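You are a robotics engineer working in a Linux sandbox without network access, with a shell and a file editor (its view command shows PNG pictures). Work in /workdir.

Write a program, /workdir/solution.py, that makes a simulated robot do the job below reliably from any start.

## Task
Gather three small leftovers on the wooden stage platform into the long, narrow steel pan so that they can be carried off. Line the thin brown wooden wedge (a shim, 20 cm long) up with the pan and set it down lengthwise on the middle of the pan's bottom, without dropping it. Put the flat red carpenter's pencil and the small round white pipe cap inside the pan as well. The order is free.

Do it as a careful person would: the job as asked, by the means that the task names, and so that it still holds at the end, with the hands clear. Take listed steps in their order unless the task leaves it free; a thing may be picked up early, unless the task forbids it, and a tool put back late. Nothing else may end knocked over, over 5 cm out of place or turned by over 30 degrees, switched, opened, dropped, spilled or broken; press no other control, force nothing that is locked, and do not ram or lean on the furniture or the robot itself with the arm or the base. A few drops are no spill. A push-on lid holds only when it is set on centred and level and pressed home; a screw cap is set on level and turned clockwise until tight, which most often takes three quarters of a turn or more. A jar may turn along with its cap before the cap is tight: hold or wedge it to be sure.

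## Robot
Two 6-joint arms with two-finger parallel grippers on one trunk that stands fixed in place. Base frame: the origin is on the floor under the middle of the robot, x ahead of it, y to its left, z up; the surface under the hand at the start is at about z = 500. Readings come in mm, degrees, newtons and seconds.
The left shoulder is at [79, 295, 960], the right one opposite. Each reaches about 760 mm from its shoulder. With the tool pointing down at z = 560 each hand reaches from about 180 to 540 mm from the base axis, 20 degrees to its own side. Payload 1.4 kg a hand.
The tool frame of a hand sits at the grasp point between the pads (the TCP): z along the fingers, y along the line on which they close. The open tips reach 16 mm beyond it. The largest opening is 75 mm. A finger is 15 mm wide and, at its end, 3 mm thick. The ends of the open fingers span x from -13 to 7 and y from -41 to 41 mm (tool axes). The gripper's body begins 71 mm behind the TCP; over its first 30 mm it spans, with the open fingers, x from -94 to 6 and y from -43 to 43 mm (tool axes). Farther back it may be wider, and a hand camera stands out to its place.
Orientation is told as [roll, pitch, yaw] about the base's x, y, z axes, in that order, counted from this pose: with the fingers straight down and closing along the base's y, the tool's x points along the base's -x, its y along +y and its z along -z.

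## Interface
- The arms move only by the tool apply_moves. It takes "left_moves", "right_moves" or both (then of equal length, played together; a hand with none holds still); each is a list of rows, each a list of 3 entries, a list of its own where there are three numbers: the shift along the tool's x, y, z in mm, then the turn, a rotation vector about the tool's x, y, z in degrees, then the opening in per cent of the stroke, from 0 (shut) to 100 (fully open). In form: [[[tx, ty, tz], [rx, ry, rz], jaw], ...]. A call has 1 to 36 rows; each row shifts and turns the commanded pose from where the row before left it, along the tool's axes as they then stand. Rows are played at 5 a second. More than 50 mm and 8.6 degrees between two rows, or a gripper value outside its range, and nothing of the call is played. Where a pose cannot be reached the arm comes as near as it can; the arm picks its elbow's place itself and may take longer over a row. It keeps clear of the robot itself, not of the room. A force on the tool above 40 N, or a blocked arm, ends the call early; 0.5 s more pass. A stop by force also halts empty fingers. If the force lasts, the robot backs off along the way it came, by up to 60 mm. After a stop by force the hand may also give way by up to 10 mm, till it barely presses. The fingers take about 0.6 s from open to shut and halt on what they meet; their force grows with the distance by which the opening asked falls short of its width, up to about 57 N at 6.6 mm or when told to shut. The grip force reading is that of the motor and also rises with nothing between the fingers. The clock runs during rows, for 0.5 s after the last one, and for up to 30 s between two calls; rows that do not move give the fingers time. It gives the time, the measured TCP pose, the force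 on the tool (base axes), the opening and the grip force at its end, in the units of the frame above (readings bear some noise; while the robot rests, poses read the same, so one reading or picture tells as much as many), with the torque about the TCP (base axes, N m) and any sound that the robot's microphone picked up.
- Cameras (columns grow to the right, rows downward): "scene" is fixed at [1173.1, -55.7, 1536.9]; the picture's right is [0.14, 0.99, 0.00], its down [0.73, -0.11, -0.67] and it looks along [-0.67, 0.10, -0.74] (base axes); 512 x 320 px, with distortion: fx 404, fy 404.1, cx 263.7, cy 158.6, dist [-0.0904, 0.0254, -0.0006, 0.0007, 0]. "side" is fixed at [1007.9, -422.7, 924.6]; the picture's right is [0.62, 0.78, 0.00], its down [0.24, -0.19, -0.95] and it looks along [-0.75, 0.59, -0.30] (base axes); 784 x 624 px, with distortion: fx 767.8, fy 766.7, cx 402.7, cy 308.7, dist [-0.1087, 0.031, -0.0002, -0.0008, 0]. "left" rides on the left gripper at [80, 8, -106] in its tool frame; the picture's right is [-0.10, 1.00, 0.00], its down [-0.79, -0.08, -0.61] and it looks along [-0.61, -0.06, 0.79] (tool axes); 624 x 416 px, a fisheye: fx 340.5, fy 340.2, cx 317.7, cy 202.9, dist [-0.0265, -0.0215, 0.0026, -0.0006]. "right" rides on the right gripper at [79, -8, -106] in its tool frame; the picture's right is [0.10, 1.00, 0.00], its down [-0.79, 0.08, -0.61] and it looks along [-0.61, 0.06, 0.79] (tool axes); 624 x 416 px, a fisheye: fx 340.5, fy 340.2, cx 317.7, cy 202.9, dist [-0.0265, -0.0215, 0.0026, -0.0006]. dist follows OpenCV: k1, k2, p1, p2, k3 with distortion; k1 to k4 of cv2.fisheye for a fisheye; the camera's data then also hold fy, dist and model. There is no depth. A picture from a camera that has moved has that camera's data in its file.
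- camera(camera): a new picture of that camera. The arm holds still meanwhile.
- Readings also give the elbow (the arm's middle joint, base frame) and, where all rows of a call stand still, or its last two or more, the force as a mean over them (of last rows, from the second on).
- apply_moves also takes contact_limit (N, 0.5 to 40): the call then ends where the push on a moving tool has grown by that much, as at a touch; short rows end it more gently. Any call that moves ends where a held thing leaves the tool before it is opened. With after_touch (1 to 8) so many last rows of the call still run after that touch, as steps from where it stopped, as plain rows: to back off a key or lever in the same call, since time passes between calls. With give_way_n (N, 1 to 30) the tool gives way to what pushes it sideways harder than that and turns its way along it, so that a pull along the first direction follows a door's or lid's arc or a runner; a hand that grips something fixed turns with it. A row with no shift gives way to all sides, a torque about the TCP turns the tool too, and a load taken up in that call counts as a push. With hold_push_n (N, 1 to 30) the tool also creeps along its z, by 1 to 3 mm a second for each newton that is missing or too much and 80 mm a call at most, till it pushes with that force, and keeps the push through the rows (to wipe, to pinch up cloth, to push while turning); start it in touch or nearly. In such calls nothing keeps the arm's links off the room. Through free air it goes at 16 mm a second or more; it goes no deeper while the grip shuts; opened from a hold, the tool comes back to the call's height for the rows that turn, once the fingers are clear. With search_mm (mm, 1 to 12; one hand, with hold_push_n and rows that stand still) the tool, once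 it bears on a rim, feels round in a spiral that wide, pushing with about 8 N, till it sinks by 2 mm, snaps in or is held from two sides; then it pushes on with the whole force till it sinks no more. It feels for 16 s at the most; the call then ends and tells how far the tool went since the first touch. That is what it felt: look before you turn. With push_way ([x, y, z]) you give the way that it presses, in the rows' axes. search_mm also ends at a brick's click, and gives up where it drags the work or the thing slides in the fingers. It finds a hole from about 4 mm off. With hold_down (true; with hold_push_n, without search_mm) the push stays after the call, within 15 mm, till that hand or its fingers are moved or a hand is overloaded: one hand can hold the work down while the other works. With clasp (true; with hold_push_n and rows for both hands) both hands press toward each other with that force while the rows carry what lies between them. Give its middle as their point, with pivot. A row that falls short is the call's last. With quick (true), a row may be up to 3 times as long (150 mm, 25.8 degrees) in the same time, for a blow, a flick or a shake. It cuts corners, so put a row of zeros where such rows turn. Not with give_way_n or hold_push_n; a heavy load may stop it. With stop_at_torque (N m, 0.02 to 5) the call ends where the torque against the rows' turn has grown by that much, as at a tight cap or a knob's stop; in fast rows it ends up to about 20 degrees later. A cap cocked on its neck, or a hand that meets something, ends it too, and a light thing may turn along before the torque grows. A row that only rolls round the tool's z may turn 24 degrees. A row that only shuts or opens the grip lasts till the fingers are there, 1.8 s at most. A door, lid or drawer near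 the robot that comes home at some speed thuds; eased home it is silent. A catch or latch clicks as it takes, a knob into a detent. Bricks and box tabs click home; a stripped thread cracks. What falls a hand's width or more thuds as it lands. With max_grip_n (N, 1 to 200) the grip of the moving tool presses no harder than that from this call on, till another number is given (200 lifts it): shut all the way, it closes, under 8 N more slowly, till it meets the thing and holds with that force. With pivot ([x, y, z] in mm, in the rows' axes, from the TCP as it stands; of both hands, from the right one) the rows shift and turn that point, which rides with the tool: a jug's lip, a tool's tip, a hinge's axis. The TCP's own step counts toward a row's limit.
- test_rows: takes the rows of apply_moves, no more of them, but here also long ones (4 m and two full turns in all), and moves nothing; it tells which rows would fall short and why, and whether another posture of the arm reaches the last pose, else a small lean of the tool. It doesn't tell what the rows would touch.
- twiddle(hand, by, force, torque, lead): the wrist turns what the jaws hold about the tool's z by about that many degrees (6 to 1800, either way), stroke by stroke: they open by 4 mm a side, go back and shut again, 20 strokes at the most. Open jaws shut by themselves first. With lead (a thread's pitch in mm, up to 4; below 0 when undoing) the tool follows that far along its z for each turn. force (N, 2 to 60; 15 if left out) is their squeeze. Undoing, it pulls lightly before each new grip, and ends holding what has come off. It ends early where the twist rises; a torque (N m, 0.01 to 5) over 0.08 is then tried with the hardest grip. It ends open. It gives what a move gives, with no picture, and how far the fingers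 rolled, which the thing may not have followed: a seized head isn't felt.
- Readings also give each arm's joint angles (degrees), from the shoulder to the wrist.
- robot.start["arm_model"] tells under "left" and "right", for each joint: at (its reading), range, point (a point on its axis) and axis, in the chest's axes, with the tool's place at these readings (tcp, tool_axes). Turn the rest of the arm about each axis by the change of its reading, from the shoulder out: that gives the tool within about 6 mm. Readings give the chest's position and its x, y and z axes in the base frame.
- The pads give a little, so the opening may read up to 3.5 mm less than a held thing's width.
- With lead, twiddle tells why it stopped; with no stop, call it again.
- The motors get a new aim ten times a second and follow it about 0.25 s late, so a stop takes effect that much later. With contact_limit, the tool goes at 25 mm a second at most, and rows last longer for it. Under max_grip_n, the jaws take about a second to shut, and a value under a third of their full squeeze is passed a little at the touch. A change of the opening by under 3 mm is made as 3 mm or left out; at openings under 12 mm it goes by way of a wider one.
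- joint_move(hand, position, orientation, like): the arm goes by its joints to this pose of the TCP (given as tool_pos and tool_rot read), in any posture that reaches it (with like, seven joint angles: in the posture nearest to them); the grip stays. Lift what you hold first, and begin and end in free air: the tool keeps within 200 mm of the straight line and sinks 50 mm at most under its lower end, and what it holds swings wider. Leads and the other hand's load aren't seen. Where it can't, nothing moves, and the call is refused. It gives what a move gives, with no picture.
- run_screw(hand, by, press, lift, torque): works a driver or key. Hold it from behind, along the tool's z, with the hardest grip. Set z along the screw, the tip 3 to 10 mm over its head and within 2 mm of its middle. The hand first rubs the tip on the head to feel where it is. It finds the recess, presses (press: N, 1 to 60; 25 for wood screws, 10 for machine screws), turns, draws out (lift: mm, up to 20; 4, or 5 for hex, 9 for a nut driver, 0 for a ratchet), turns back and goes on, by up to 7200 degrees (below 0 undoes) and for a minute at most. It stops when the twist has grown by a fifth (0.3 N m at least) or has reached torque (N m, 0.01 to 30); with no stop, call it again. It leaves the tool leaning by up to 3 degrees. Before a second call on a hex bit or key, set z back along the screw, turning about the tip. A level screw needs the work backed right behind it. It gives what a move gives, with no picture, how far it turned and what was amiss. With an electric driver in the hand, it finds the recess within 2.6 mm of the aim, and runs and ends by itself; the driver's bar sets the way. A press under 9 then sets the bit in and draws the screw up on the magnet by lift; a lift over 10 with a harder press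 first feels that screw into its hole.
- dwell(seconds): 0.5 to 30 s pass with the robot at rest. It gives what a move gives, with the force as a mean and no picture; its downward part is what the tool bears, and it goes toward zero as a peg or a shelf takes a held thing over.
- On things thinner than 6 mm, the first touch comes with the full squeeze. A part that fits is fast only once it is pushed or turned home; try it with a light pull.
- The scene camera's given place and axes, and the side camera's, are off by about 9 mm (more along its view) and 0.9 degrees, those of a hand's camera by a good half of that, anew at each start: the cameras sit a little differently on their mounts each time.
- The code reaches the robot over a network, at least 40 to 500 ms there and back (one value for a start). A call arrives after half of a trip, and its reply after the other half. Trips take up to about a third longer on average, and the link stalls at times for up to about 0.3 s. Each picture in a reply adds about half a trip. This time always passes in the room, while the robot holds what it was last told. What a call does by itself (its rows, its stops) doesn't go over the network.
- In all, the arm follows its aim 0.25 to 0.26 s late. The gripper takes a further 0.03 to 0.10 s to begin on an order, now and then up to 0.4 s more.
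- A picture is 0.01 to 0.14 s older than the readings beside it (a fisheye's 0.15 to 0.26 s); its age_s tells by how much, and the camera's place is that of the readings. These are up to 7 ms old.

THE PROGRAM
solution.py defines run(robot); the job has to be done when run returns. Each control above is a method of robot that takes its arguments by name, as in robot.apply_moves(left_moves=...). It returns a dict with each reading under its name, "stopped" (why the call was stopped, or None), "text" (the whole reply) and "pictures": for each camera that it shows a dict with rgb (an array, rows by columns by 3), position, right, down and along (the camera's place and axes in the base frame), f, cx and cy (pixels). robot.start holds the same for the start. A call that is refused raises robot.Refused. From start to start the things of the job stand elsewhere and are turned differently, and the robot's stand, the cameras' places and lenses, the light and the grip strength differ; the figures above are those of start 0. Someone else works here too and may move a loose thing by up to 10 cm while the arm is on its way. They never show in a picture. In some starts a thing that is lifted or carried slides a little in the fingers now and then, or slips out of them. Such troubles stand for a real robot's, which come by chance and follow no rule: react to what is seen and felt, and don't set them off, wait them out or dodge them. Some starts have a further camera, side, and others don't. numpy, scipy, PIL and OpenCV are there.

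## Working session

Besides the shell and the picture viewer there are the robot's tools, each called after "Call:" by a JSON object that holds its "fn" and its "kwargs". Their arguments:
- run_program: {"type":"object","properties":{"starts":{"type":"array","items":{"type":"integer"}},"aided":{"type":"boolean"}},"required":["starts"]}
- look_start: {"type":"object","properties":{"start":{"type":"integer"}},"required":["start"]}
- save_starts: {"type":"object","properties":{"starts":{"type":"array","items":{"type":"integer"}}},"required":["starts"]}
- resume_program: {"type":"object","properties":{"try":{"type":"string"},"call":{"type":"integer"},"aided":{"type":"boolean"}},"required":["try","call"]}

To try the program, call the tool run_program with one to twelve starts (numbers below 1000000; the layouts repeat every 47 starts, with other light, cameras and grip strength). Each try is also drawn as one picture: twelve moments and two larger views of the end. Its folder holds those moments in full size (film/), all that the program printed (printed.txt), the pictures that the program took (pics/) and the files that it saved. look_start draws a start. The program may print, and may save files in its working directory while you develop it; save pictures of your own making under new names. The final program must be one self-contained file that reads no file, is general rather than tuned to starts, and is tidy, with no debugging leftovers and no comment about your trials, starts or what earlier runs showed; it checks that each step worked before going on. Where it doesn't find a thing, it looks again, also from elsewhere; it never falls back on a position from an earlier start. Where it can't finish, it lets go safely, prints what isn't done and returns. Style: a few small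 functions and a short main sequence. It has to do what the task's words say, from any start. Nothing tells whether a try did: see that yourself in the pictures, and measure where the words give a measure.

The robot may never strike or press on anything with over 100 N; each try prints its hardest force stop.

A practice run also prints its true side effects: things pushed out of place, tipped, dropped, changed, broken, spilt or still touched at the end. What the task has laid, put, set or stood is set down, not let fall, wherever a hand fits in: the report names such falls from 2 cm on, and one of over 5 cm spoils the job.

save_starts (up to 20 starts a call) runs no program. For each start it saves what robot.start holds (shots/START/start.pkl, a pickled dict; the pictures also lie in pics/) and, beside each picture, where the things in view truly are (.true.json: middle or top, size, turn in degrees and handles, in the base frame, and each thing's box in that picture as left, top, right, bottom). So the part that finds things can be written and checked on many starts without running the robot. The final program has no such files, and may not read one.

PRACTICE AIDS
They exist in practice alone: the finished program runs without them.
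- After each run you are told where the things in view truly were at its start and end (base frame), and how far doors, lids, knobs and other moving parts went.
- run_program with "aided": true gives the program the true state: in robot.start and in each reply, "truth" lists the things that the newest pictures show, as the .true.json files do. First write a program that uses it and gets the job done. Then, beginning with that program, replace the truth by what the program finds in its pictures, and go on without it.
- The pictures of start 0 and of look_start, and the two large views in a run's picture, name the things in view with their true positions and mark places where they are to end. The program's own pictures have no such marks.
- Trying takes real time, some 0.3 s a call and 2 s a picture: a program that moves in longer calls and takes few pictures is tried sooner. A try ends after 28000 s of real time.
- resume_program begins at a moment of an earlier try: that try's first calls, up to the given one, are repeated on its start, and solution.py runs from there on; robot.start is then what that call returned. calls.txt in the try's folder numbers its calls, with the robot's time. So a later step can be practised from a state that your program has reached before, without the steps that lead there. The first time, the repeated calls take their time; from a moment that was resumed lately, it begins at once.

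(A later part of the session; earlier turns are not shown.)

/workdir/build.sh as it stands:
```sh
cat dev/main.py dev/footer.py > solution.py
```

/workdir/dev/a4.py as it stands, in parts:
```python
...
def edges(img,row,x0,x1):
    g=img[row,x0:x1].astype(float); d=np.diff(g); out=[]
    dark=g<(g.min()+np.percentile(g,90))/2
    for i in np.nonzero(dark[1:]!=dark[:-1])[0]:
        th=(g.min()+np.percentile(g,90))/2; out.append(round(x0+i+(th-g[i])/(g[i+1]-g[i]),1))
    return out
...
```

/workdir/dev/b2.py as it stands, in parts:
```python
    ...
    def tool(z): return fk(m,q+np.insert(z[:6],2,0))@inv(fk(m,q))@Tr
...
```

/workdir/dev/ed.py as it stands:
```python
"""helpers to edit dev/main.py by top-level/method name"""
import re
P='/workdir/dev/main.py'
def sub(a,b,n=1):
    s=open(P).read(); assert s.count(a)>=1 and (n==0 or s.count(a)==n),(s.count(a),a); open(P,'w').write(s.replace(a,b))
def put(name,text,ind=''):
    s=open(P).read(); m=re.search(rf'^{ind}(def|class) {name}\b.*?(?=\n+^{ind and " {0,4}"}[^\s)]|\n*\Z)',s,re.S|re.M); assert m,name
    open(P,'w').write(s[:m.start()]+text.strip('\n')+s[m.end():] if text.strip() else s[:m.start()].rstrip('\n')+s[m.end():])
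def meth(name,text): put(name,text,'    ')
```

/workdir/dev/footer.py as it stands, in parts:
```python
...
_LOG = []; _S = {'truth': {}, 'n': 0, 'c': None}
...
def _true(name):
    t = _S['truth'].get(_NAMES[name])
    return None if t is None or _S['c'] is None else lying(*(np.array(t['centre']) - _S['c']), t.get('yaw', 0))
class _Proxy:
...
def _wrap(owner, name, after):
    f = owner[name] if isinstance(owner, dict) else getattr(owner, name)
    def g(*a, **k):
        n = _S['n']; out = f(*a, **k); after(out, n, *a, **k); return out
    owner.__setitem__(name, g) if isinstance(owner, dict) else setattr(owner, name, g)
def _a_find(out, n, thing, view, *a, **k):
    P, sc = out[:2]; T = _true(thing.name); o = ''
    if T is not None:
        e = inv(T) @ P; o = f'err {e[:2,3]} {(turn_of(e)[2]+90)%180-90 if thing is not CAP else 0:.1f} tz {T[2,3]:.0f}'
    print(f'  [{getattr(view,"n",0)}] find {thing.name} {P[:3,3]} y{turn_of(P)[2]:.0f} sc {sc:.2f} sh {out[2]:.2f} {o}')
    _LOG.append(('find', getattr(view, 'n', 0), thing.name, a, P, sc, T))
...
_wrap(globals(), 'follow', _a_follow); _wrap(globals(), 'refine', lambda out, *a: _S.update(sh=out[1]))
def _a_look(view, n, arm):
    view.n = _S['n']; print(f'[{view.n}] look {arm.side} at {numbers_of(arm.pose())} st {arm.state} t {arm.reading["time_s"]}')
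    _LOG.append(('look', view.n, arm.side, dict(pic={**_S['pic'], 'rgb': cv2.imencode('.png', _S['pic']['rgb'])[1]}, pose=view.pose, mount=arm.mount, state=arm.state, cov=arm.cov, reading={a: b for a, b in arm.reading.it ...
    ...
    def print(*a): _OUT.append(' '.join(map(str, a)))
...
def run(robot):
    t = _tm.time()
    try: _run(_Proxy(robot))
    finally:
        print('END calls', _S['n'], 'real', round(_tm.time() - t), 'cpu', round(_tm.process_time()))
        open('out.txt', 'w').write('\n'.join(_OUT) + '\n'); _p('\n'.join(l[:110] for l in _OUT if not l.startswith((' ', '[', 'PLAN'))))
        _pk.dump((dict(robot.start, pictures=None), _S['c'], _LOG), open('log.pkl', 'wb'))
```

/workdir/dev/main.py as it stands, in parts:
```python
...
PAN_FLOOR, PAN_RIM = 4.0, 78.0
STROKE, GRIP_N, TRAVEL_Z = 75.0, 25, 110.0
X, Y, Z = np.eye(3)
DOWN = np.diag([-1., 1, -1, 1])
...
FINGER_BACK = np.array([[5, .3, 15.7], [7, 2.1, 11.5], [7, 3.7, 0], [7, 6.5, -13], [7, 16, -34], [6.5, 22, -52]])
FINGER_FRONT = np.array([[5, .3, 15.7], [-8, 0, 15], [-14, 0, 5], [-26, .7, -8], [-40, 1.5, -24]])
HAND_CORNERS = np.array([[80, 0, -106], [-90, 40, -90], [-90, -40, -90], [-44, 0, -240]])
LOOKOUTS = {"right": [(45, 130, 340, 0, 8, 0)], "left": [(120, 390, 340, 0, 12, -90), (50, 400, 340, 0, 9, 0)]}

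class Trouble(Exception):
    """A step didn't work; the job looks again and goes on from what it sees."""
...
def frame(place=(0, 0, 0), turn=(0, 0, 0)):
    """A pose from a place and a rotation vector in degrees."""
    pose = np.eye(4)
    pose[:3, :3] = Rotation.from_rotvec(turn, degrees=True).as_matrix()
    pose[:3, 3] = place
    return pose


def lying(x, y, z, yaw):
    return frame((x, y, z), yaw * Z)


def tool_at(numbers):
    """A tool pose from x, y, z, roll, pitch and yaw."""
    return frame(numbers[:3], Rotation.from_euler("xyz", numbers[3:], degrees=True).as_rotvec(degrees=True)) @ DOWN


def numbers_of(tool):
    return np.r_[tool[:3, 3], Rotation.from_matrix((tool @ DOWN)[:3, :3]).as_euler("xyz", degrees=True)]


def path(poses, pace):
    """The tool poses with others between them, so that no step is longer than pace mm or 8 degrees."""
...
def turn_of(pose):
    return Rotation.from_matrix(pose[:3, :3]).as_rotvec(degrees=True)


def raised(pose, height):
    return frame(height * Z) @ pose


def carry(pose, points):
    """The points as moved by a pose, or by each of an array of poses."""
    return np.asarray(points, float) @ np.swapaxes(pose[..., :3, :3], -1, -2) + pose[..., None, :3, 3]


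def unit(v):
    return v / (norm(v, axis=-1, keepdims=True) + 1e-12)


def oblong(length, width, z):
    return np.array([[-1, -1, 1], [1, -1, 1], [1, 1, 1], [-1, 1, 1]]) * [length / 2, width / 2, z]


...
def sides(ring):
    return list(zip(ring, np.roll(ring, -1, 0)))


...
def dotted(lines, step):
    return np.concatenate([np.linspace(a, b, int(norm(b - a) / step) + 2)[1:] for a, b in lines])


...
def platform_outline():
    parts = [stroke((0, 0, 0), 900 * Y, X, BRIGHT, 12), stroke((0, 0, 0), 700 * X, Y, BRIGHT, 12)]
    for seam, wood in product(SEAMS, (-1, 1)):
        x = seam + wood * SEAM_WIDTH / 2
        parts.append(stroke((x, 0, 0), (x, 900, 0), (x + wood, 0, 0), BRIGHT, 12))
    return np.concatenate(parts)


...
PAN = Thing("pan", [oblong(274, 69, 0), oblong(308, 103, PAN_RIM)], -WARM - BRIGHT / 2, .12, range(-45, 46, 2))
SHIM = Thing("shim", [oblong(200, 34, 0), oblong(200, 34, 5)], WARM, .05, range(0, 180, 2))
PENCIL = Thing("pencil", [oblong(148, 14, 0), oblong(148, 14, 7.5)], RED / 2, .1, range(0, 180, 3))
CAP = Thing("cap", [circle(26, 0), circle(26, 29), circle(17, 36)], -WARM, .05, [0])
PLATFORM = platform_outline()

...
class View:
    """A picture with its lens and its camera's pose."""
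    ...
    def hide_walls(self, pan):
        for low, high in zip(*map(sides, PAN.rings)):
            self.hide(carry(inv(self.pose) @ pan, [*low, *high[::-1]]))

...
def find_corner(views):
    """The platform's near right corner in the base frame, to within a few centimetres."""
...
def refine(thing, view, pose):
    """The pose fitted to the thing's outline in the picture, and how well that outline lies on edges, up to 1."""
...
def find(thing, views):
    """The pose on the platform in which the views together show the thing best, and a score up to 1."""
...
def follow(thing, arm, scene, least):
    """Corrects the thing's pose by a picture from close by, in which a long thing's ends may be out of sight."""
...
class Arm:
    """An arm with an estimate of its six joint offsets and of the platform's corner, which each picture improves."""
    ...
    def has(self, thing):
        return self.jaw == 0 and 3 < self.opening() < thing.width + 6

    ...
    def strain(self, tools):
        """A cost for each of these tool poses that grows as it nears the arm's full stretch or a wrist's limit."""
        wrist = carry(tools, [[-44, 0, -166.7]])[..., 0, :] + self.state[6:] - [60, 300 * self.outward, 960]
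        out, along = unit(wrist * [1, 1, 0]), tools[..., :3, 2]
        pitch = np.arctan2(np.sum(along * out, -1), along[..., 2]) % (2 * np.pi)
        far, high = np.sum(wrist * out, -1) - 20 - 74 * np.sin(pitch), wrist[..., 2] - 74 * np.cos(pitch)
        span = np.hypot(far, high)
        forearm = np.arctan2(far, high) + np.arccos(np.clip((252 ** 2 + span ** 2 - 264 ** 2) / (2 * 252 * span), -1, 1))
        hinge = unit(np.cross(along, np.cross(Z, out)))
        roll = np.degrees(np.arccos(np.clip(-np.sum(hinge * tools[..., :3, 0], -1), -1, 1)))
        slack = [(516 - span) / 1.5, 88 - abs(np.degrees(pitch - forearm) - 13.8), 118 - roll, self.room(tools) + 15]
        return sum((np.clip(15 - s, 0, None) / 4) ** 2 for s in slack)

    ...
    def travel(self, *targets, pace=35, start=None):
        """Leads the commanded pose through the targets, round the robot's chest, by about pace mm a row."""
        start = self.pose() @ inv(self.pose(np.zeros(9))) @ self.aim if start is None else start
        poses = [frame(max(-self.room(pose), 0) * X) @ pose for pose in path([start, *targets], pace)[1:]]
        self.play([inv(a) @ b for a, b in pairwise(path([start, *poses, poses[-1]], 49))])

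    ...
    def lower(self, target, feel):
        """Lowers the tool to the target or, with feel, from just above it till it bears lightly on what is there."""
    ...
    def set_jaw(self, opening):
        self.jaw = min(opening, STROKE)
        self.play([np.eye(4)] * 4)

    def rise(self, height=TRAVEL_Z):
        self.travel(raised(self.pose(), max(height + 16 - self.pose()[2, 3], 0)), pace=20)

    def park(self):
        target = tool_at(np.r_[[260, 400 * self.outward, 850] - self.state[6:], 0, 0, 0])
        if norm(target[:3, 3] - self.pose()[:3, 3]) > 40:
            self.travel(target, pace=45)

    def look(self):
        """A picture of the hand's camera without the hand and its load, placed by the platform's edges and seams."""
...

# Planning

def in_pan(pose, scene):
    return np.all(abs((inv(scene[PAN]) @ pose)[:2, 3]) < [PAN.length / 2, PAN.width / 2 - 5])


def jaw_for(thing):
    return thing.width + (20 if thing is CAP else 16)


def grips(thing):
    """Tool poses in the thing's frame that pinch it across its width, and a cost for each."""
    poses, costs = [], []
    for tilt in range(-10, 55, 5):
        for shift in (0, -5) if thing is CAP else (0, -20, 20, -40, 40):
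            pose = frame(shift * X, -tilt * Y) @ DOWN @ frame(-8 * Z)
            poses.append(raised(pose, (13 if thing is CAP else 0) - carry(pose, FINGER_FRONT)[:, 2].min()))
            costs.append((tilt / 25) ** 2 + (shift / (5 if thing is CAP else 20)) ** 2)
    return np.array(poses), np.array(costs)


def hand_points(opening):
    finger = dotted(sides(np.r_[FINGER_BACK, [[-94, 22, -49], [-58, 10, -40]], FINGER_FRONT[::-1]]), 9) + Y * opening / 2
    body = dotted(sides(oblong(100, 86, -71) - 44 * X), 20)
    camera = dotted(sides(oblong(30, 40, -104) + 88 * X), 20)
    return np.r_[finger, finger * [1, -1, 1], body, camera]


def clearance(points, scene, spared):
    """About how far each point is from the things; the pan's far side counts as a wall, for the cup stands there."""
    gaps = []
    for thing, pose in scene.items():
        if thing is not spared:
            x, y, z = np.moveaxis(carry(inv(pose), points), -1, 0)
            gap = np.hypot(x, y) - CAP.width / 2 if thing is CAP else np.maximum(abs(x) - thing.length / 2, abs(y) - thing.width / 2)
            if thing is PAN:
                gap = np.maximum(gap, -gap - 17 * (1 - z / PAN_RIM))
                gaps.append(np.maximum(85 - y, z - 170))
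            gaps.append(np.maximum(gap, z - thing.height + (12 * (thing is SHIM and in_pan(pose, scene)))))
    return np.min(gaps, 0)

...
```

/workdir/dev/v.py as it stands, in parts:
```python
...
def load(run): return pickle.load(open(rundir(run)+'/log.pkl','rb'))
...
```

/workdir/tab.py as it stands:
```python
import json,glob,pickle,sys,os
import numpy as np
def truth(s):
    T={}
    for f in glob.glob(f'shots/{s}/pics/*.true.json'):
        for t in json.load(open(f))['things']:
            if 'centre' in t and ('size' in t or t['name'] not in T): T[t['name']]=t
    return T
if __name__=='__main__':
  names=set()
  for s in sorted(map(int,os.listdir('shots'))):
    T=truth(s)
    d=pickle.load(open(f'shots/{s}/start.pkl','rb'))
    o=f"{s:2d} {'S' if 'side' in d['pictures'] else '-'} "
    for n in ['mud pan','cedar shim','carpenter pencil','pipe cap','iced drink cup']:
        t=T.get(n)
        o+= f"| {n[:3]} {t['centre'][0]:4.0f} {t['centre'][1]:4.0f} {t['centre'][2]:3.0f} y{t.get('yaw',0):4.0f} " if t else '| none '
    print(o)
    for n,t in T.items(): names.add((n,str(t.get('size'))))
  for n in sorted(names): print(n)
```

View /tmp/m.png

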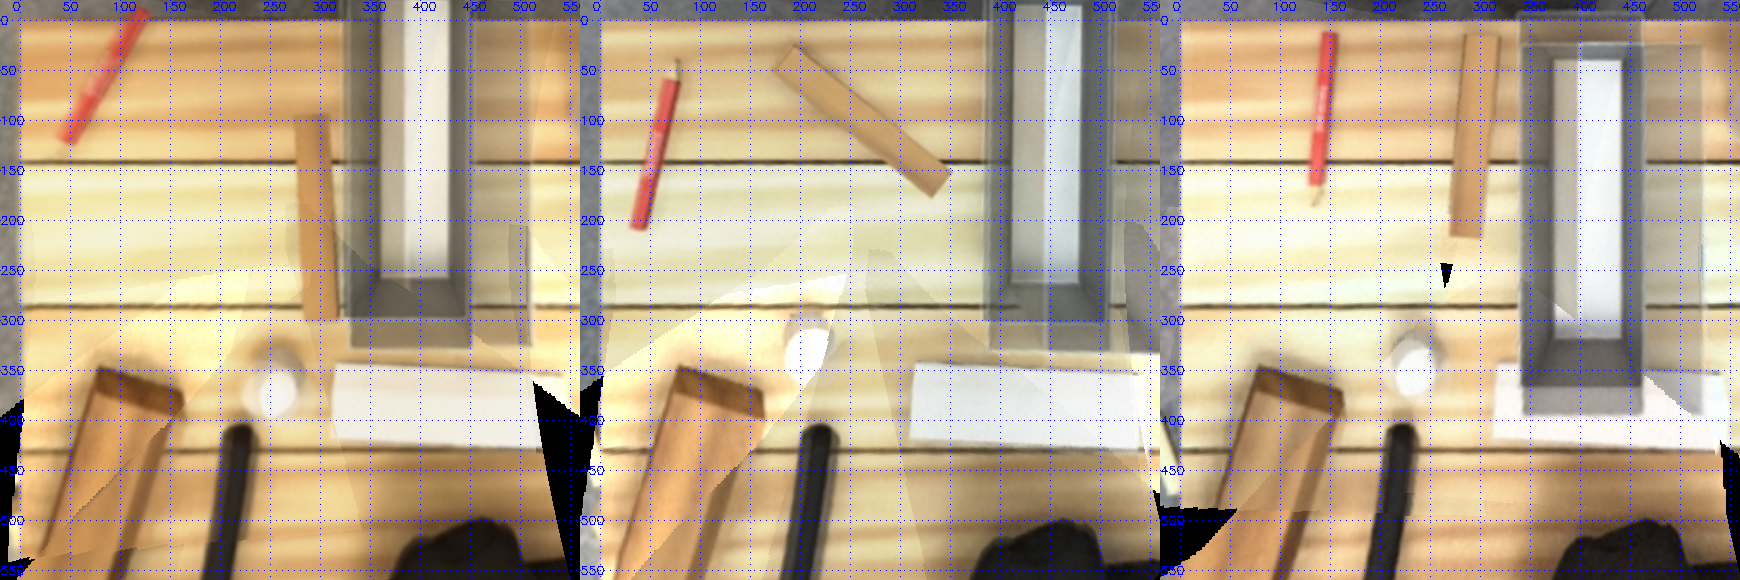

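```bash
cd /workdir && python - <<'E'
import sys; sys.path.insert(0,'dev')
from ed import *
s=open(P).read(); i=s.index('# Planning')
s=s[:i]+'''# Planning

def in_pan(pose, scene):
    return np.all(abs((inv(scene[PAN]) @ pose)[:2, 3]) < [PAN.length / 2 - 15, PAN.width / 2 - 10])


def grips(thing):
    """Tool poses in the thing's frame that pinch it across its width, and a cost for each."""
    poses, costs = [], []
    for tilt, shift in product(range(-10, 60, 5), (0, -5, -10, -15) if thing is CAP else (0, -20, 20, -40, 40)):
        pose = frame(shift * X, -tilt * Y) @ DOWN @ frame(-8 * Z)
        poses.append(raised(pose, (13 if thing is CAP else 0) - carry(pose, FINGER_FRONT)[:, 2].min()))
        costs.append((tilt / 25) ** 2 + (shift / (5 if thing is CAP else 20)) ** 2)
    return np.array(poses), np.array(costs)


def hand_points(opening):
    finger = dotted(sides(np.r_[FINGER_BACK, [[-94, 22, -49], [-58, 10, -40]], FINGER_FRONT[::-1]]), 9) + Y * opening / 2
    body = dotted(sides(oblong(100, 86, -71) - 44 * X), 20)
    return np.r_[finger, finger * [1, -1, 1], body, CAMERA_UNDERSIDE]


def clearance(points, scene, spared):
    """About how far each point is from the things; the pan's left side counts as a wall, for the cup stands there."""
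    gaps = []
    for thing, pose in scene.items():
        if thing is not spared and not (thing is SHIM and in_pan(pose, scene)):
            x, y, z = np.moveaxis(carry(inv(pose), points), -1, 0)
            gap = np.hypot(x, y) - CAP.width / 2 if thing is CAP else np.maximum(abs(x) - thing.length / 2, abs(y) - thing.width / 2)
            if thing is PAN:
                gap = np.maximum(gap, -gap - 17 * (1 - z / PAN_RIM))
                gaps.append(np.maximum(85 - y, z - 170))
            gaps.append(np.maximum(gap, z - thing.height))
    return np.min(gaps, 0)


def view_pose(tool):
    """From where the hand's camera sees what lies at this tool pose; also for an array of poses."""
    pose = tool.copy()
    pose[..., :3, 3] += 45 * unit(tool[..., :3, 0] * [1, 1, 0]) + TRAVEL_Z * (Z - tool[..., :3, 2] * [1, 1, 0])
    return pose


def holds(arms, thing, spots, grip_poses, scene):
    """Costs by arm, spot and grip for holding the thing there, and its best pose for each (it may be turned round)."""
    turns = np.array([frame(turn=yaw * Z) for yaw in range(0, 360, 10 if thing is CAP else 180)])
    poses = np.array(spots)[:, None] @ turns
    tools = poses[:, :, None] @ grip_poses
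    costs = np.array([arm.strain(tools) + arm.strain(view_pose(tools)) / 2 for arm in arms])
    near = costs.min(0) < COST_LIMIT
    points = carry(tools[near], hand_points(thing.width + 8))
    gap = np.minimum(clearance(points, scene, thing).min(-1), points[:, -len(CAMERA_UNDERSIDE):, 2].min(-1) - 4)
    costs[:, near] += (np.clip(10 - gap, 0, None) / 3) ** 2 + (3 * gap.clip(None, 0)) ** 2
    return costs.min(2), poses[np.arange(len(spots))[:, None], costs.argmin(2)]


def goals(thing, scene):
    """The thing's places in the pan: the shim in the middle, the cap and the pencil on it, toward opposite ends."""
    if thing is SHIM:
        return [raised(scene[PAN], PAN_FLOOR)]
    spots = [scene[PAN] @ frame((end * (84 if thing is CAP else 40), 0, PAN_FLOOR + 5)) for end in (-1, 1)]
    other = scene.get(PENCIL if thing is CAP else CAP)
    if other is not None and in_pan(other, scene):
        return [max(spots, key=lambda spot: norm(spot[:2, 3] - other[:2, 3]))]
    return [spot for spot in spots if spot[0, 3] > 35] or spots


def free_spots(thing, scene):
    """Poses on the platform in which the thing lies well clear of the others and of the edges."""
    spots = np.array([lying(x, y, 0, yaw) for x in range(60, 230, 40) for y in range(80, 330, 40)
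                      for yaw in ([0] if thing is CAP else range(0, 180, 30))])
    points = carry(spots, dotted(sides(thing.rings[0]), 15))
    return list(spots[np.minimum(clearance(points, scene, thing), points[..., :2].min(-1) + 10).min(-1) > 25])


def plan(arms, thing, scene):
    """The arm, the thing's pose as it is to be taken, the grip, and the free spot to lay it on (None: into the pan)."""
    spots = [scene[thing], *free_spots(thing, scene)]
    grip_poses, grip_costs = grips(thing)
    costs, poses = holds(arms, thing, spots, grip_poses, scene)
    final = holds(arms, thing, goals(thing, scene), grip_poses, scene)[0].min(1, keepdims=True)
    onward = (costs + final + grip_costs).min((0, 2), keepdims=True) + 8
    total = costs[:, :1] + grip_costs + np.concatenate([final, (costs + onward)[:, 1:]], 1)
    arm, spot, grip = np.unravel_index(total.argmin(), total.shape)
    if total.min() > COST_LIMIT:
        raise Trouble(f"the {thing.name} is out of reach")
    return arms[arm], poses[arm, 0, grip], grip_poses[grip], spots[spot] if spot else None


def best_spot(arm, spots, scene):
    """Of the spots, the pose in which the arm can best set its load down."""
    thing, grip = arm.load
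    costs, poses = holds([arm], thing, spots, grip[None], scene)
    if costs.min() > COST_LIMIT:
        raise Trouble(f"the place for the {thing.name} is out of reach")
    return poses[0, costs.argmin(), 0]


# The job

def survey(arms, scene, things, attempt):
    """Looks at the platform from above, from other places at each attempt, and notes where the things are."""
    views, shift = [], frame([(0, 0, 0), (15, -50, 0), (0, 40, -20)][attempt % 3])
    for arm in arms:
        arm.jaw = 0 if arm.load else STROKE
        for lookout in LOOKOUTS[arm.side]:
            arm.travel(shift @ tool_at(lookout), pace=45)
            views.append(arm.look())
    for thing in things:
        pose, score = find(thing, views)
        stowed = thing is not PAN and thing in scene and in_pan(scene[thing], scene)
        if score > (.55 if stowed and not in_pan(pose, scene) else .4):
            pose = max((refine(thing, view, pose) for view in views), key=lambda seen: seen[1])[0]
            scene[thing] = raised(pose, PAN_FLOOR) if thing is not PAN and in_pan(pose, scene) else pose
        elif thing is PAN:
            raise Trouble("the pan is not seen")
        elif not stowed:
            scene.pop(thing, None)
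        for view in views if thing is PAN else ():
            view.hide_walls(scene[PAN])


def pick(arm, thing, grip, scene, least):
    arm.jaw = thing.width + (14 if thing is SHIM else 20)
    arm.travel(view_pose(scene[thing] @ grip))
    follow(thing, arm, scene, least)
    arm.travel(raised(scene[thing] @ grip, TRAVEL_Z - 15), pace=25)
    arm.lower(raised(scene[thing] @ grip, 40), feel=False)
    follow(thing, arm, scene, least)
    arm.lower(scene[thing] @ grip, feel=thing is not CAP)
    arm.set_jaw(0)
    if not arm.has(thing):
        raise Trouble(f"the fingers missed the {thing.name}")
    arm.load = thing, frame((inv(scene[thing]) @ arm.pose() - grip)[0, 3] * X) @ grip


def set_down(arm, spot, scene, least):
    """Sets the load down on the spot or, if that is None, in the pan."""
    thing, grip = arm.load
    pan, target = scene[PAN], best_spot(arm, goals(thing, scene) if spot is None else [spot], scene)
    arm.rise()
    arm.travel(raised(target @ grip, TRAVEL_Z), pace=30)
    if spot is None:
        follow(PAN, arm, scene, least)
        target = scene[PAN] @ inv(pan) @ target
    else:
        arm.look()
    arm.lower(target @ grip, feel=True)
    if not arm.has(thing):
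        raise Trouble(f"the {thing.name} has slipped out")
    arm.set_jaw(thing.width + 8)
    arm.load, scene[thing] = None, target


def worked(step, *arguments):
    try:
        step(*arguments)
    except Trouble as trouble:
        print(f"{step.__name__}: {trouble}")
        return False
    return True


def deliver(arms, arm, spot, scene):
    """Sets the load down where it was meant to go; failing that, it looks again, and at last takes a free spot."""
    thing = arm.load[0]
    for attempt in range(4):
        if attempt:
            arm.rise()
            worked(survey, arms, scene, [PAN], attempt)
        if attempt > 1 or attempt and spot is not None:
            spot = best_spot(arm, free_spots(thing, scene), scene)
        if worked(set_down, arm, spot, scene, .4 if attempt == 0 else .25):
            return
        if not arm.has(thing):
            break
    raise Trouble(f"the {thing.name} has not been set down")


def bring(arms, thing, scene, least):
    """Takes the thing into the pan, or to a free spot on its way there."""
    if thing not in scene:
        raise Trouble(f"the {thing.name} is not seen")
    arm, scene[thing], grip, spot = plan(arms, thing, scene)
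    for other in arms:
        if other is not arm:
            other.park()
    try:
        pick(arm, thing, grip, scene, least)
        deliver(arms, arm, spot, scene)
    finally:
        arm.load = None
        if arm.jaw == 0:
            arm.set_jaw(thing.width + 8)
        arm.rise()


def is_done(thing, scene):
    stowed = [other for other in THINGS if other in scene and in_pan(scene[other], scene)]
    if thing is not SHIM or stowed != [SHIM]:
        return thing in stowed
    miss = inv(scene[PAN]) @ scene[SHIM]
    return abs(miss[0, 3]) < 12 and abs(miss[1, 3]) < 8 and abs(miss[1, 0]) < np.sin(np.radians(4))


def run(robot):
    corner = find_corner([View(robot.start["pictures"][name]) for name in ("scene", "left", "right")])
    arms = [Arm(robot, side, corner) for side in ("right", "left")]
    scene, misses = {}, dict.fromkeys(THINGS, 0)
    for round_ in range(16):
        if not worked(survey, arms, scene, [PAN, *THINGS], round_ if PAN not in scene else sum(misses.values())):
            continue
        thing = next((thing for thing in THINGS if not is_done(thing, scene) and misses[thing] < 4), None)
        if thing is None:
            break
        misses[thing] += not worked(bring, arms, thing, scene, .4 * .75 ** misses[thing])
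    print("not done:", [thing.name for thing in THINGS if not is_done(thing, scene)])
'''
open(P,'w').write(s)
sub("STROKE, GRIP_N, TRAVEL_Z = 75.0, 25, 110.0","STROKE, GRIP_N, TRAVEL_Z, COST_LIMIT = 75.0, 25, 110.0, 100")
sub("LOOKOUTS = {","CAMERA_UNDERSIDE = np.array([[x, y, z] for x, z in ((50, -104), (90, -103), (103, -121)) for y in (-20, 20)])\nLOOKOUTS = {")
sub("PLATFORM = platform_outline()","THINGS = [SHIM, CAP, PENCIL]\nPLATFORM = platform_outline()")
sub("return sum((np.clip(15 - s, 0, None) / 4) ** 2 for s in slack)","return sum((np.clip(15 - s, 0, None) / 4) ** 2 + (3 * s.clip(None, 0)) ** 2 for s in slack)")
E
cat > dev/e1.py <<'E'
import sys,pickle,time,types; sys.path[:0]=['dev','.']
from main import *; import main
from tab import truth
from multiprocessing import Pool
np.set_printoptions(precision=1,suppress=True,linewidth=200)
NAMES={'pan':'mud pan','shim':'cedar shim','pencil':'carpenter pencil','cap':'pipe cap'}
def setup(s):
    d=pickle.load(open(f'shots/{s}/start.pkl','rb')); T=truth(s); cup=T['iced drink cup']['centre']; c=np.array([cup[0]-96.75,cup[1]-570,500])
    rb=types.SimpleNamespace(start=d); arms=[Arm(rb,h,c) for h in('right','left')]; scene={}
    for th in(PAN,SHIM,CAP,PENCIL):
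        t=T[NAMES[th.name]]; scene[th]=lying(*(np.array(t['centre'])-c)[:2],0,(t['yaw']+90)%180-90)
    return arms,scene,d,c
def one(s):
    arms,scene,d,c=setup(s); o=f'{s:2d}'; t=time.time()
    for th in(SHIM,CAP,PENCIL):
        o+=f' | {th.name[:3]}'
        for k in range(3):
            try: arm,pose,grip,spot=plan(arms,th,scene)
            except Trouble: o+=' FAR'; break
            c0=holds([arm],th,[pose],grip[None],scene)[0].min(); n=numbers_of(pose@grip); g0=clearance(carry(pose@grip,hand_points(th.width+8)),scene,th).min()
            C,P=holds([arm],th,goals(th,scene) if spot is None else [spot],grip[None],scene); scene[th]=P[0,C.argmin(),0]; g1=clearance(carry(scene[th]@grip,hand_points(th.width+8)),scene,th).min()
            o+=f' {arm.side[0].upper()}(t{-n[4]:.0f} u{(grip@frame(8*Z))[0,3]:.0f} y{n[5]:.0f}>{numbers_of(scene[th]@grip)[5]:.0f} c{c0:.0f},{C.min():.0f}'+(f' G{g0:.0f},{g1:.0f}' if min(g0,g1)<4 else '')+')'
            if spot is None: break
    return o+f' {time.time()-t:.0f}'
if __name__=='__main__':
    with Pool(2) as p: print('\n'.join(p.map(one,list(map(int,sys.argv[1:])) or range(47))))
E
export OMP_NUM_THREADS=1 OPENBLAS_NUM_THREADS=1; python dev/e1.py
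```

```text
 0 | shi L(t25 u0 y6>0 c0,2) | cap R(t40 u0 y9>90 c0,6) | pen L(t30 u-20 y-121>0 c1,0) 1
 1 | shi L(t35 u-40 y-6>-3 c1,4) | cap R(t35 u0 y1>87 c0,1) | pen R(t15 u0 y43>0 c0,0) L(t25 u0 y0>-3 c0,0) 0
 2 | shi L(t5 u0 y-101>7 c0,1) | cap L(t40 u0 y-8>-120 c0,0) L(t20 u-5 y-110>77 c0,1) | pen R(t5 u0 y-12>60 c0,0) L(t-0 u0 y-120>7 c0,0) 1
 3 | shi L(t25 u0 y-6>0 c0,2) | cap R(t20 u0 y7>90 c0,0) | pen L(t40 u-20 y-48>0 c0,2) 0
 4 | shi L(t10 u0 y3>-10 c0,1) | cap L(t35 u-5 y-40>-10 c1,11 G44,0) | pen L(t30 u-40 y-105>-10 c2,0) 0
 5 | shi L(t5 u0 y-9>-2 c0,1) | cap L(t45 u0 y-36>-120 c0,0) L(t20 u0 y-120>78 c0,0) | pen R(t5 u0 y38>60 c0,0) L(t-0 u0 y-120>-2 c0,0) 1
 6 | shi L(t25 u0 y9>-2 c0,2) | cap R(t45 u0 y22>88 c0,6 G29,2) | pen R(t15 u0 y52>60 c0,0) L(t-0 u0 y-120>-2 c0,0) 1
 7 | shi L(t30 u-40 y-76>0 c3,3) | cap R(t45 u0 y32>90 c0,7 G34,2) | pen R(t30 u0 y-21>90 c0,0) L(t25 u0 y-90>0 c0,0) 0
 8 | shi L(t15 u0 y-84>0 c0,1) | cap R(t35 u0 y14>0 c0,0) L(t20 u-5 y0>70 c0,1) | pen R(t30 u-20 y16>90 c0,0) L(t25 u0 y-90>0 c0,0) 1
 9 | shi L(t5 u0 y-5>-15 c0,1) | cap L(t30 u0 y-39>65 c1,2) | pen L(t20 u20 y-27>-15 c0,0) 0
10 | shi L(t5 u0 y5>-16 c0,1) | cap R(t35 u0 y86>74 c0,0) | pen L(t15 u0 y-58>-16 c0,0) 0
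11 | shi L(t15 u0 y-101>0 c0,1) | cap R(t40 u0 y8>30 c0,0) L(t20 u-5 y-100>70 c0,1) | pen R(t45 u-20 y88>90 c3,0) L(t25 u0 y-90>0 c0,0) 1
12 | shi L(t10 u0 y0>-10 c0,1) | cap R(t35 u0 y40>80 c0,0) | pen L(t20 u0 y-67>-10 c0,0) 0
13 | shi L(t10 u0 y4>19 c0,1) | cap R(t20 u0 y-4>0 c0,0) L(t5 u0 y0>19 c0,5 G21,3) | pen L(t30 u0 y-35>19 c0,0) 0
14 | shi L(t5 u0 y-48>0 c0,1) | cap L(t20 u0 y-57>80 c0,0) | pen L(t20 u0 y-37>0 c0,0) 0
15 | shi L(t5 u0 y-13>2 c0,1) | cap R(t40 u0 y-35>92 c0,7) | pen R(t-0 u0 y42>60 c0,0) L(t-0 u0 y-120>2 c0,0) 1
16 | shi L(t20 u-20 y3>0 c8,2 G2,6) | cap R(t55 u-15 y29>70 c15,1) L(t20 u-5 y-90>70 c0,1) | pen R(t30 u0 y-30>0 c0,1) 1
17 | shi L(t25 u0 y-14>-4 c0,2) | cap R(t40 u0 y-26>86 c0,2) | pen L(t35 u-20 y-57>-4 c1,0) 0
18 | shi L(t10 u0 y22>2 c0,1) | cap L(t30 u0 y-51>82 c0,5) | pen FAR 0
19 | shi L(t10 u0 y-5>0 c0,1) | cap R(t55 u-5 y25>60 c3,1) R(t30 u0 y60>90 c0,0) | pen L(t30 u-20 y-5>0 c3,0) 0
20 | shi L(t15 u0 y-24>8 c0,1) | cap R(t25 u0 y-51>88 c0,0) | pen R(t-0 u0 y7>60 c0,0) L(t5 u0 y-120>8 c0,0) 0
21 | shi L(t10 u0 y13>3 c0,1) | cap L(t55 u-5 y-24>-90 c5,1) L(t20 u0 y-90>83 c0,2) | pen L(t35 u0 y-50>3 c0,0) 1
22 | shi L(t5 u0 y-129>-1 c0,1) | cap FAR | pen R(t5 u0 y-13>60 c0,0) L(t-0 u0 y60>-1 c0,0) 0
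23 | shi L(t5 u0 y-31>6 c0,1) | cap L(t55 u-5 y-27>-80 c2,1) L(t20 u0 y-80>86 c0,0) | pen L(t30 u-20 y-80>6 c4,0) 0
24 | shi L(t5 u20 y4>0 c13,1 G-0,7) | cap R(t40 u0 y48>90 c0,6) | pen R(t-0 u0 y24>60 c0,0) L(t10 u0 y-120>0 c0,0) 0
25 | shi L(t15 u0 y22>0 c0,1) | cap L(t55 u-15 y-18>-60 c13,1) L(t20 u0 y-60>80 c0,1) | pen L(t35 u-20 y16>0 c0,0) 0
26 | shi L(t5 u0 y-70>-9 c0,1) | cap L(t30 u0 y-53>71 c0,3) | pen R(t5 u0 y-31>60 c0,0) L(t-0 u0 y-120>-9 c0,0) 1
27 | shi L(t15 u0 y-69>0 c0,1) | cap R(t30 u0 y4>0 c0,0) L(t20 u-5 y0>70 c0,1) | pen R(t30 u0 y-2>90 c0,0) L(t25 u0 y-90>0 c0,0) 1
28 | shi L(t10 u0 y0>12 c0,1) | cap R(t25 u0 y33>0 c0,0) L(t20 u-5 y0>82 c0,3) | pen L(t20 u0 y-52>12 c0,0) 0
29 | shi L(t10 u0 y-3>0 c0,1) | cap R(t40 u0 y25>90 c1,6) | pen L(t25 u-20 y-6>0 c1,0) 0
30 | shi L(t25 u0 y13>8 c1,2) | cap R(t20 u0 y20>0 c0,0) L(t20 u-5 y0>78 c0,2) | pen L(t20 u0 y-66>8 c0,0) 1
31 | shi L(t25 u0 y4>-13 c0,2) | cap L(t25 u0 y-36>67 c1,0) | pen L(t-0 u0 y23>-13 c0,0) 0
32 | shi L(t5 u0 y-13>3 c0,1) | cap R(t35 u0 y36>93 c0,0) | pen L(t25 u0 y-44>3 c0,0) 0
33 | shi L(t50 u-40 y-78>0 c7,9 G12,2) | cap FAR | pen L(t20 u0 y-17>0 c0,0) 0
34 | shi L(t5 u20 y-2>0 c4,1 G4,7) | cap L(t45 u0 y-10>-120 c0,0) R(t25 u0 y-40>80 c0,0) | pen L(t30 u0 y-84>0 c0,0) 0
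35 | shi L(t20 u-20 y7>-12 c0,2) | cap L(t25 u0 y-39>68 c2,0) | pen L(t20 u0 y-80>-12 c0,0) 0
36 | shi L(t5 u0 y22>-3 c0,1) | cap R(t40 u0 y36>87 c1,1) | pen FAR 0
37 | shi L(t35 u0 y-26>-5 c0,4) | cap R(t40 u0 y-13>85 c0,2) | pen R(t10 u0 y2>60 c0,0) L(t15 u0 y-120>-5 c0,0) 0
38 | shi L(t5 u0 y-83>5 c0,1) | cap L(t40 u0 y-38>-130 c0,0) L(t20 u0 y-130>85 c0,1) | pen R(t10 u0 y27>60 c0,0) L(t-0 u0 y-120>5 c0,0) 1
39 | shi L(t5 u0 y16>3 c0,1) | cap R(t40 u0 y21>30 c0,0) L(t15 u0 y-60>3 c0,6 G49,3) | pen R(t20 u0 y73>60 c0,0) L(t-0 u0 y60>3 c0,0) 1
40 | shi L(t5 u0 y2>-5 c0,1) | cap R(t40 u0 y64>85 c0,1) | pen R(t-0 u0 y13>60 c0,0) L(t10 u0 y-120>-5 c0,0) 0
41 | shi L(t15 u0 y-54>-12 c0,1) | cap R(t35 u0 y37>78 c0,0) | pen R(t5 u0 y17>60 c0,0) L(t5 u0 y-120>-12 c0,0) 0
42 | shi L(t5 u0 y-22>0 c0,1) | cap L(t20 u0 y-127>80 c0,0) | pen L(t20 u0 y-23>0 c0,0) 1
43 | shi R(t25 u-40 y-2>-7 c0,3) | cap R(t45 u0 y22>83 c2,7 G29,2) | pen R(t25 u0 y50>-7 c0,1) 0
44 | shi L(t15 u0 y11>0 c0,1) | cap R(t50 u0 y27>70 c0,0) L(t20 u0 y-120>80 c0,2) | pen L(t15 u0 y-80>0 c0,0) 1
45 | shi L(t5 u0 y8>0 c0,1) | cap R(t35 u0 y-6>90 c0,0) | pen R(t-0 u0 y12>60 c0,0) L(t15 u0 y-120>0 c0,0) 0
46 | shi L(t5 u0 y33>-7 c0,1) | cap L(t25 u0 y-39>63 c2,2) | pen R(t-0 u0 y2>60 c0,0) L(t-0 u0 y-120>-7 c0,0) 0
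```

```bash
cd /workdir && cat > /tmp/p.py <<'E'
import sys; sys.path[:0]=['dev']
from e1 import *
for s,th in ((18,PENCIL),(36,PENCIL),(33,SHIM),(11,PENCIL),(7,SHIM)):
    arms,scene,d,c=setup(s); P=scene[th]; b=P[:2,3]+c[:2]; print(s,th.name,P[:2,3],turn_of(P)[2].round(),'base',b,'R',norm(b-[60,-300]).round(),np.degrees(np.arctan2(b[1]+300,b[0]-60)).round(),'L',norm(b-[60,300]).round(),np.degrees(np.arctan2(b[1]-300,b[0]-60)).round())
    for smax,skew,lean in ((40,0,0),(60,0,0),(40,20,0),(40,35,0),(40,0,10),(40,0,20),(60,0,10)):
        G=[];I=[]
        for tilt,shift,k,l in product(range(-10,55,5),range(-smax,smax+1,20),{0,skew,-skew},{0,lean,-lean}):
            pose=frame(shift*X,k*Z)@frame(turn=l*X)@frame(turn=-tilt*Y)@DOWN@frame(-8*Z); G.append(raised(pose,-carry(pose,FINGER_FRONT)[:,2].min())); I.append((tilt,shift,k,l))
        C=holds(arms,th,[P],np.array(G),scene)[0][:,0]; a,g=np.unravel_index(C.argmin(),C.shape); print('  ',smax,skew,lean,arms[a].side,I[g],C.min().round())
E
python /tmp/p.py
```

```text
18 pencil [245.8  99. ] -66.0 base [599. -71.] R 586.0 23.0 L 654.0 -35.0
   40 0 0 left (50, -40, 0, 0) 687.0
   60 0 0 left (50, -60, 0, 0) 14.0
   40 20 0 left (50, -40, 20, 0) 16.0
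   40 35 0 left (50, -40, 35, 0) 13.0
   40 0 10 left (50, -40, 0, 10) 17.0
   40 0 20 left (45, -40, 0, 20) 14.0
   60 0 10 left (45, -60, 0, 10) 5.0
36 pencil [269.8  86. ] -56.0 base [ 573. -134.] R 539.0 18.0 L 672.0 -40.0
   40 0 0 left (50, -40, 0, 0) 337.0
   60 0 0 left (50, -60, 0, 0) 8.0
   40 20 0 right (45, -20, 20, 0) 0.0
   40 35 0 right (35, -40, 35, 0) 0.0
   40 0 10 right (25, -40, 0, 10) 1.0
   40 0 20 right (-10, 0, 0, -20) 0.0
   60 0 10 right (25, -60, 0, 10) 1.0
33 shim [216.8 221. ] -78.0 base [570.   1.] R 592.0 31.0 L 591.0 -30.0
   40 0 0 left (50, -40, 0, 0) 7.0
   60 0 0 left (50, -40, 0, 0) 7.0
   40 20 0 left (40, -40, 20, 0) 2.0
   40 35 0 left (50, 20, 35, 0) 1.0
   40 0 10 left (45, -40, 0, 10) 0.0
   40 0 20 left (45, -40, 0, 20) 0.0
   60 0 10 left (35, -60, 0, 10) 0.0
11 pencil [177.8 201. ] 88.0 base [531. -19.] R 548.0 31.0 L 569.0 -34.0
   40 0 0 right (45, -40, 0, 0) 1.0
   60 0 0 right (45, -60, 0, 0) 0.0
   40 20 0 right (35, -40, -20, 0) 0.0
   40 35 0 right (35, -40, -35, 0) 0.0
   40 0 10 right (20, -40, 0, -10) 0.0
   40 0 20 right (10, -40, 0, -20) 0.0
   60 0 10 right (15, -60, 0, -10) 0.0
7 shim [145.8 202. ] -76.0 base [499. -68.] R 497.0 28.0 L 573.0 -40.0
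   40 0 0 right (25, -40, 0, 0) 2.0
   60 0 0 left (40, -60, 0, 0) 0.0
   40 20 0 right (20, -40, -20, 0) 0.0
   40 35 0 right (20, -40, -35, 0) 0.0
   40 0 10 right (-10, -20, 0, 10) 0.0
   40 0 20 right (-10, -40, 0, -20) 0.0
   60 0 10 right (-10, -20, 0, 10) 0.0
```

```bash
cd /workdir && python - <<'E'
import sys; sys.path.insert(0,'dev')
from ed import *
put("grips",'''
def grips(thing):
    """Tool poses in the thing's frame that pinch it across its width, and a cost for each."""
    shifts, cheap = (range(-15, 1, 5), 5) if thing is CAP else (range(-60, 61, 20), 20)
    poses, costs = [], []
    for tilt, shift, lean in product(range(-10, 60, 5), shifts, (0, -10, 10) if thing is PENCIL else [0]):
        pose = frame(shift * X, lean * X) @ frame(turn=-tilt * Y) @ DOWN @ frame(-8 * Z)
        poses.append(raised(pose, (13 if thing is CAP else 0) - carry(pose, FINGER_FRONT)[:, 2].min()))
        costs.append((tilt / 25) ** 2 + (shift / cheap) ** 2 + (lean / 4) ** 2)
    return np.array(poses), np.array(costs)
''')
sub("(np.clip(10 - gap, 0, None) / 3) ** 2","(np.clip(10 - gap, 0, None) / 2) ** 2")
s=open('dev/footer.py').read()
s=s.replace("- 98.5","- 96.75")
a=s.index("def _a_find"); b=s.index("def _a_look")
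s=s[:a]+'''def _err(thing, P):
    T = _true(thing.name)
    if T is None: return ''
    if thing is PENCIL: T = T @ frame(-10 * X)
    e = inv(T) @ P
    return f'err {e[:2,3]} {(turn_of(e)[2]+90)%180-90 if thing is not CAP else 0:.1f} tz {T[2,3]:.0f}'
def _a_find(out, n, thing, views):
    P, sc = out; print(f'  [{views[-1].n}] find {thing.name} {P[:2,3]} y{turn_of(P)[2]:.0f} sc {sc:.2f} {_err(thing, P)}')
    _LOG.append(('found', views[-1].n, thing.name, P, sc, _true(thing.name)))
def _a_refine(out, n, thing, view, E):
    P, sc = out; e = inv(E) @ P
    if _sys._getframe(2).f_code.co_name == 'follow': print(f'  [{view.n}] follow {thing.name} d {e[:2,3]} {turn_of(e)[2]:.1f} sc {sc:.2f} {_err(thing, P)}')
    _LOG.append(('find', view.n, thing.name, (E,), P, sc, _true(thing.name)))
_wrap(globals(), 'refine', _a_refine)
def _a_lower(out, n, arm, target, feel):
    e = inv(target @ inv(frame(turn=turn_of(inv(frame(turn=numbers_of(target)[5] * Z)) @ target)))) @ arm.pose()
    print(f'  [{_S["n"]}] low {"feel" if feel else ""} miss {e[:3,3]} {turn_of(inv(target) @ arm.pose())} F {arm.reading[arm.side+"_force"]}')
_wrap(Arm, 'lower', _a_lower)
def _a_done(out, n, thing, scene):
    if thing is SHIM and thing in scene and in_pan(scene[SHIM], scene) and _true('shim') is not None:
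        e, t = inv(scene[PAN]) @ scene[SHIM], inv(_true('pan')) @ _true('shim')
        _S['end'] = f'shim seen {e[:2,3]} {(turn_of(e)[2]+90)%180-90:.1f} true {t[:3,3]+[0,0,39]} {(turn_of(t)[2]+90)%180-90:.1f}'; print('  ' + _S['end'])
_wrap(globals(), 'is_done', _a_done)
'''+s[b:]
s=s.replace("""round(_tm.process_time()))""","""round(_tm.process_time()), _S.get('end'))""")
open('dev/footer.py','w').write(s)
E
export OMP_NUM_THREADS=1 OPENBLAS_NUM_THREADS=1; python dev/e1.py 4 6 7 11 13 16 18 24 33 36 39 43; sh build.sh; python -c "import solution"
```

```text
 4 | shi L(t10 u0 y3>-10 c0,2) | cap R(t-5 u0 y-80>120 c0,0) L(t20 u-5 y-130>60 c0,10) | pen L(t30 u-40 y-105>-10 c2,0) 1
 6 | shi L(t20 u-20 y9>-2 c0,4) | cap R(t40 u0 y32>88 c3,5) | pen R(t15 u0 y52>60 c0,0) L(t-0 u0 y-120>-2 c0,0) 1
 7 | shi L(t25 u-60 y-76>0 c1,5) | cap R(t40 u0 y32>90 c6,8) | pen R(t30 u0 y-21>90 c0,0) L(t25 u0 y-90>0 c0,0) 2
11 | shi L(t15 u0 y-101>0 c0,3) | cap R(t40 u0 y8>30 c0,0) L(t20 u0 y-90>80 c0,3) | pen R(t45 u-20 y88>90 c3,0) L(t25 u0 y-90>0 c0,0) 2
13 | shi L(t5 u0 y4>19 c0,2) | cap R(t20 u0 y-4>0 c0,0) L(t20 u-5 y0>89 c0,9) | pen L(t30 u0 y-35>19 c0,0) 1
16 | shi L(t30 u-40 y3>0 c10,6 G4,5) | cap R(t55 u-15 y29>90 c17,2) L(t20 u-5 y-130>70 c0,3) | pen R(t30 u0 y-30>0 c0,1) 1
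18 | shi L(t10 u0 y22>2 c0,2) | cap L(t30 u0 y-51>82 c0,5) | pen L(t44 u-60 y-76>20 c5,0) L(t15 u0 y30>2 c0,0) 1
24 | shi L(t25 u-60 y4>0 c15,5 G2,6) | cap R(t40 u0 y48>90 c0,7) | pen R(t-0 u0 y24>60 c0,0) L(t10 u0 y-120>0 c0,0) 2
33 | shi L(t45 u-40 y-78>-30 c10,0) L(t20 u0 y-30>0 c0,4) | cap FAR | pen L(t20 u0 y-17>0 c0,0) 1
36 | shi L(t5 u0 y22>-3 c0,2) | cap R(t40 u0 y36>87 c1,2) | pen R(t25 u-20 y-61>55 c2,0) L(t-0 u0 y-120>-3 c0,0) 1
39 | shi L(t5 u0 y16>3 c0,2) | cap R(t40 u0 y21>30 c0,0) L(t20 u-5 y-100>73 c0,7) | pen R(t20 u0 y73>60 c0,0) L(t-0 u0 y60>3 c0,0) 1
43 | shi R(t25 u-40 y-2>-7 c0,6) | cap R(t50 u0 y22>60 c0,0) L(t20 u0 y-90>73 c0,3) | pen R(t25 u0 y50>-7 c0,1) 1
```

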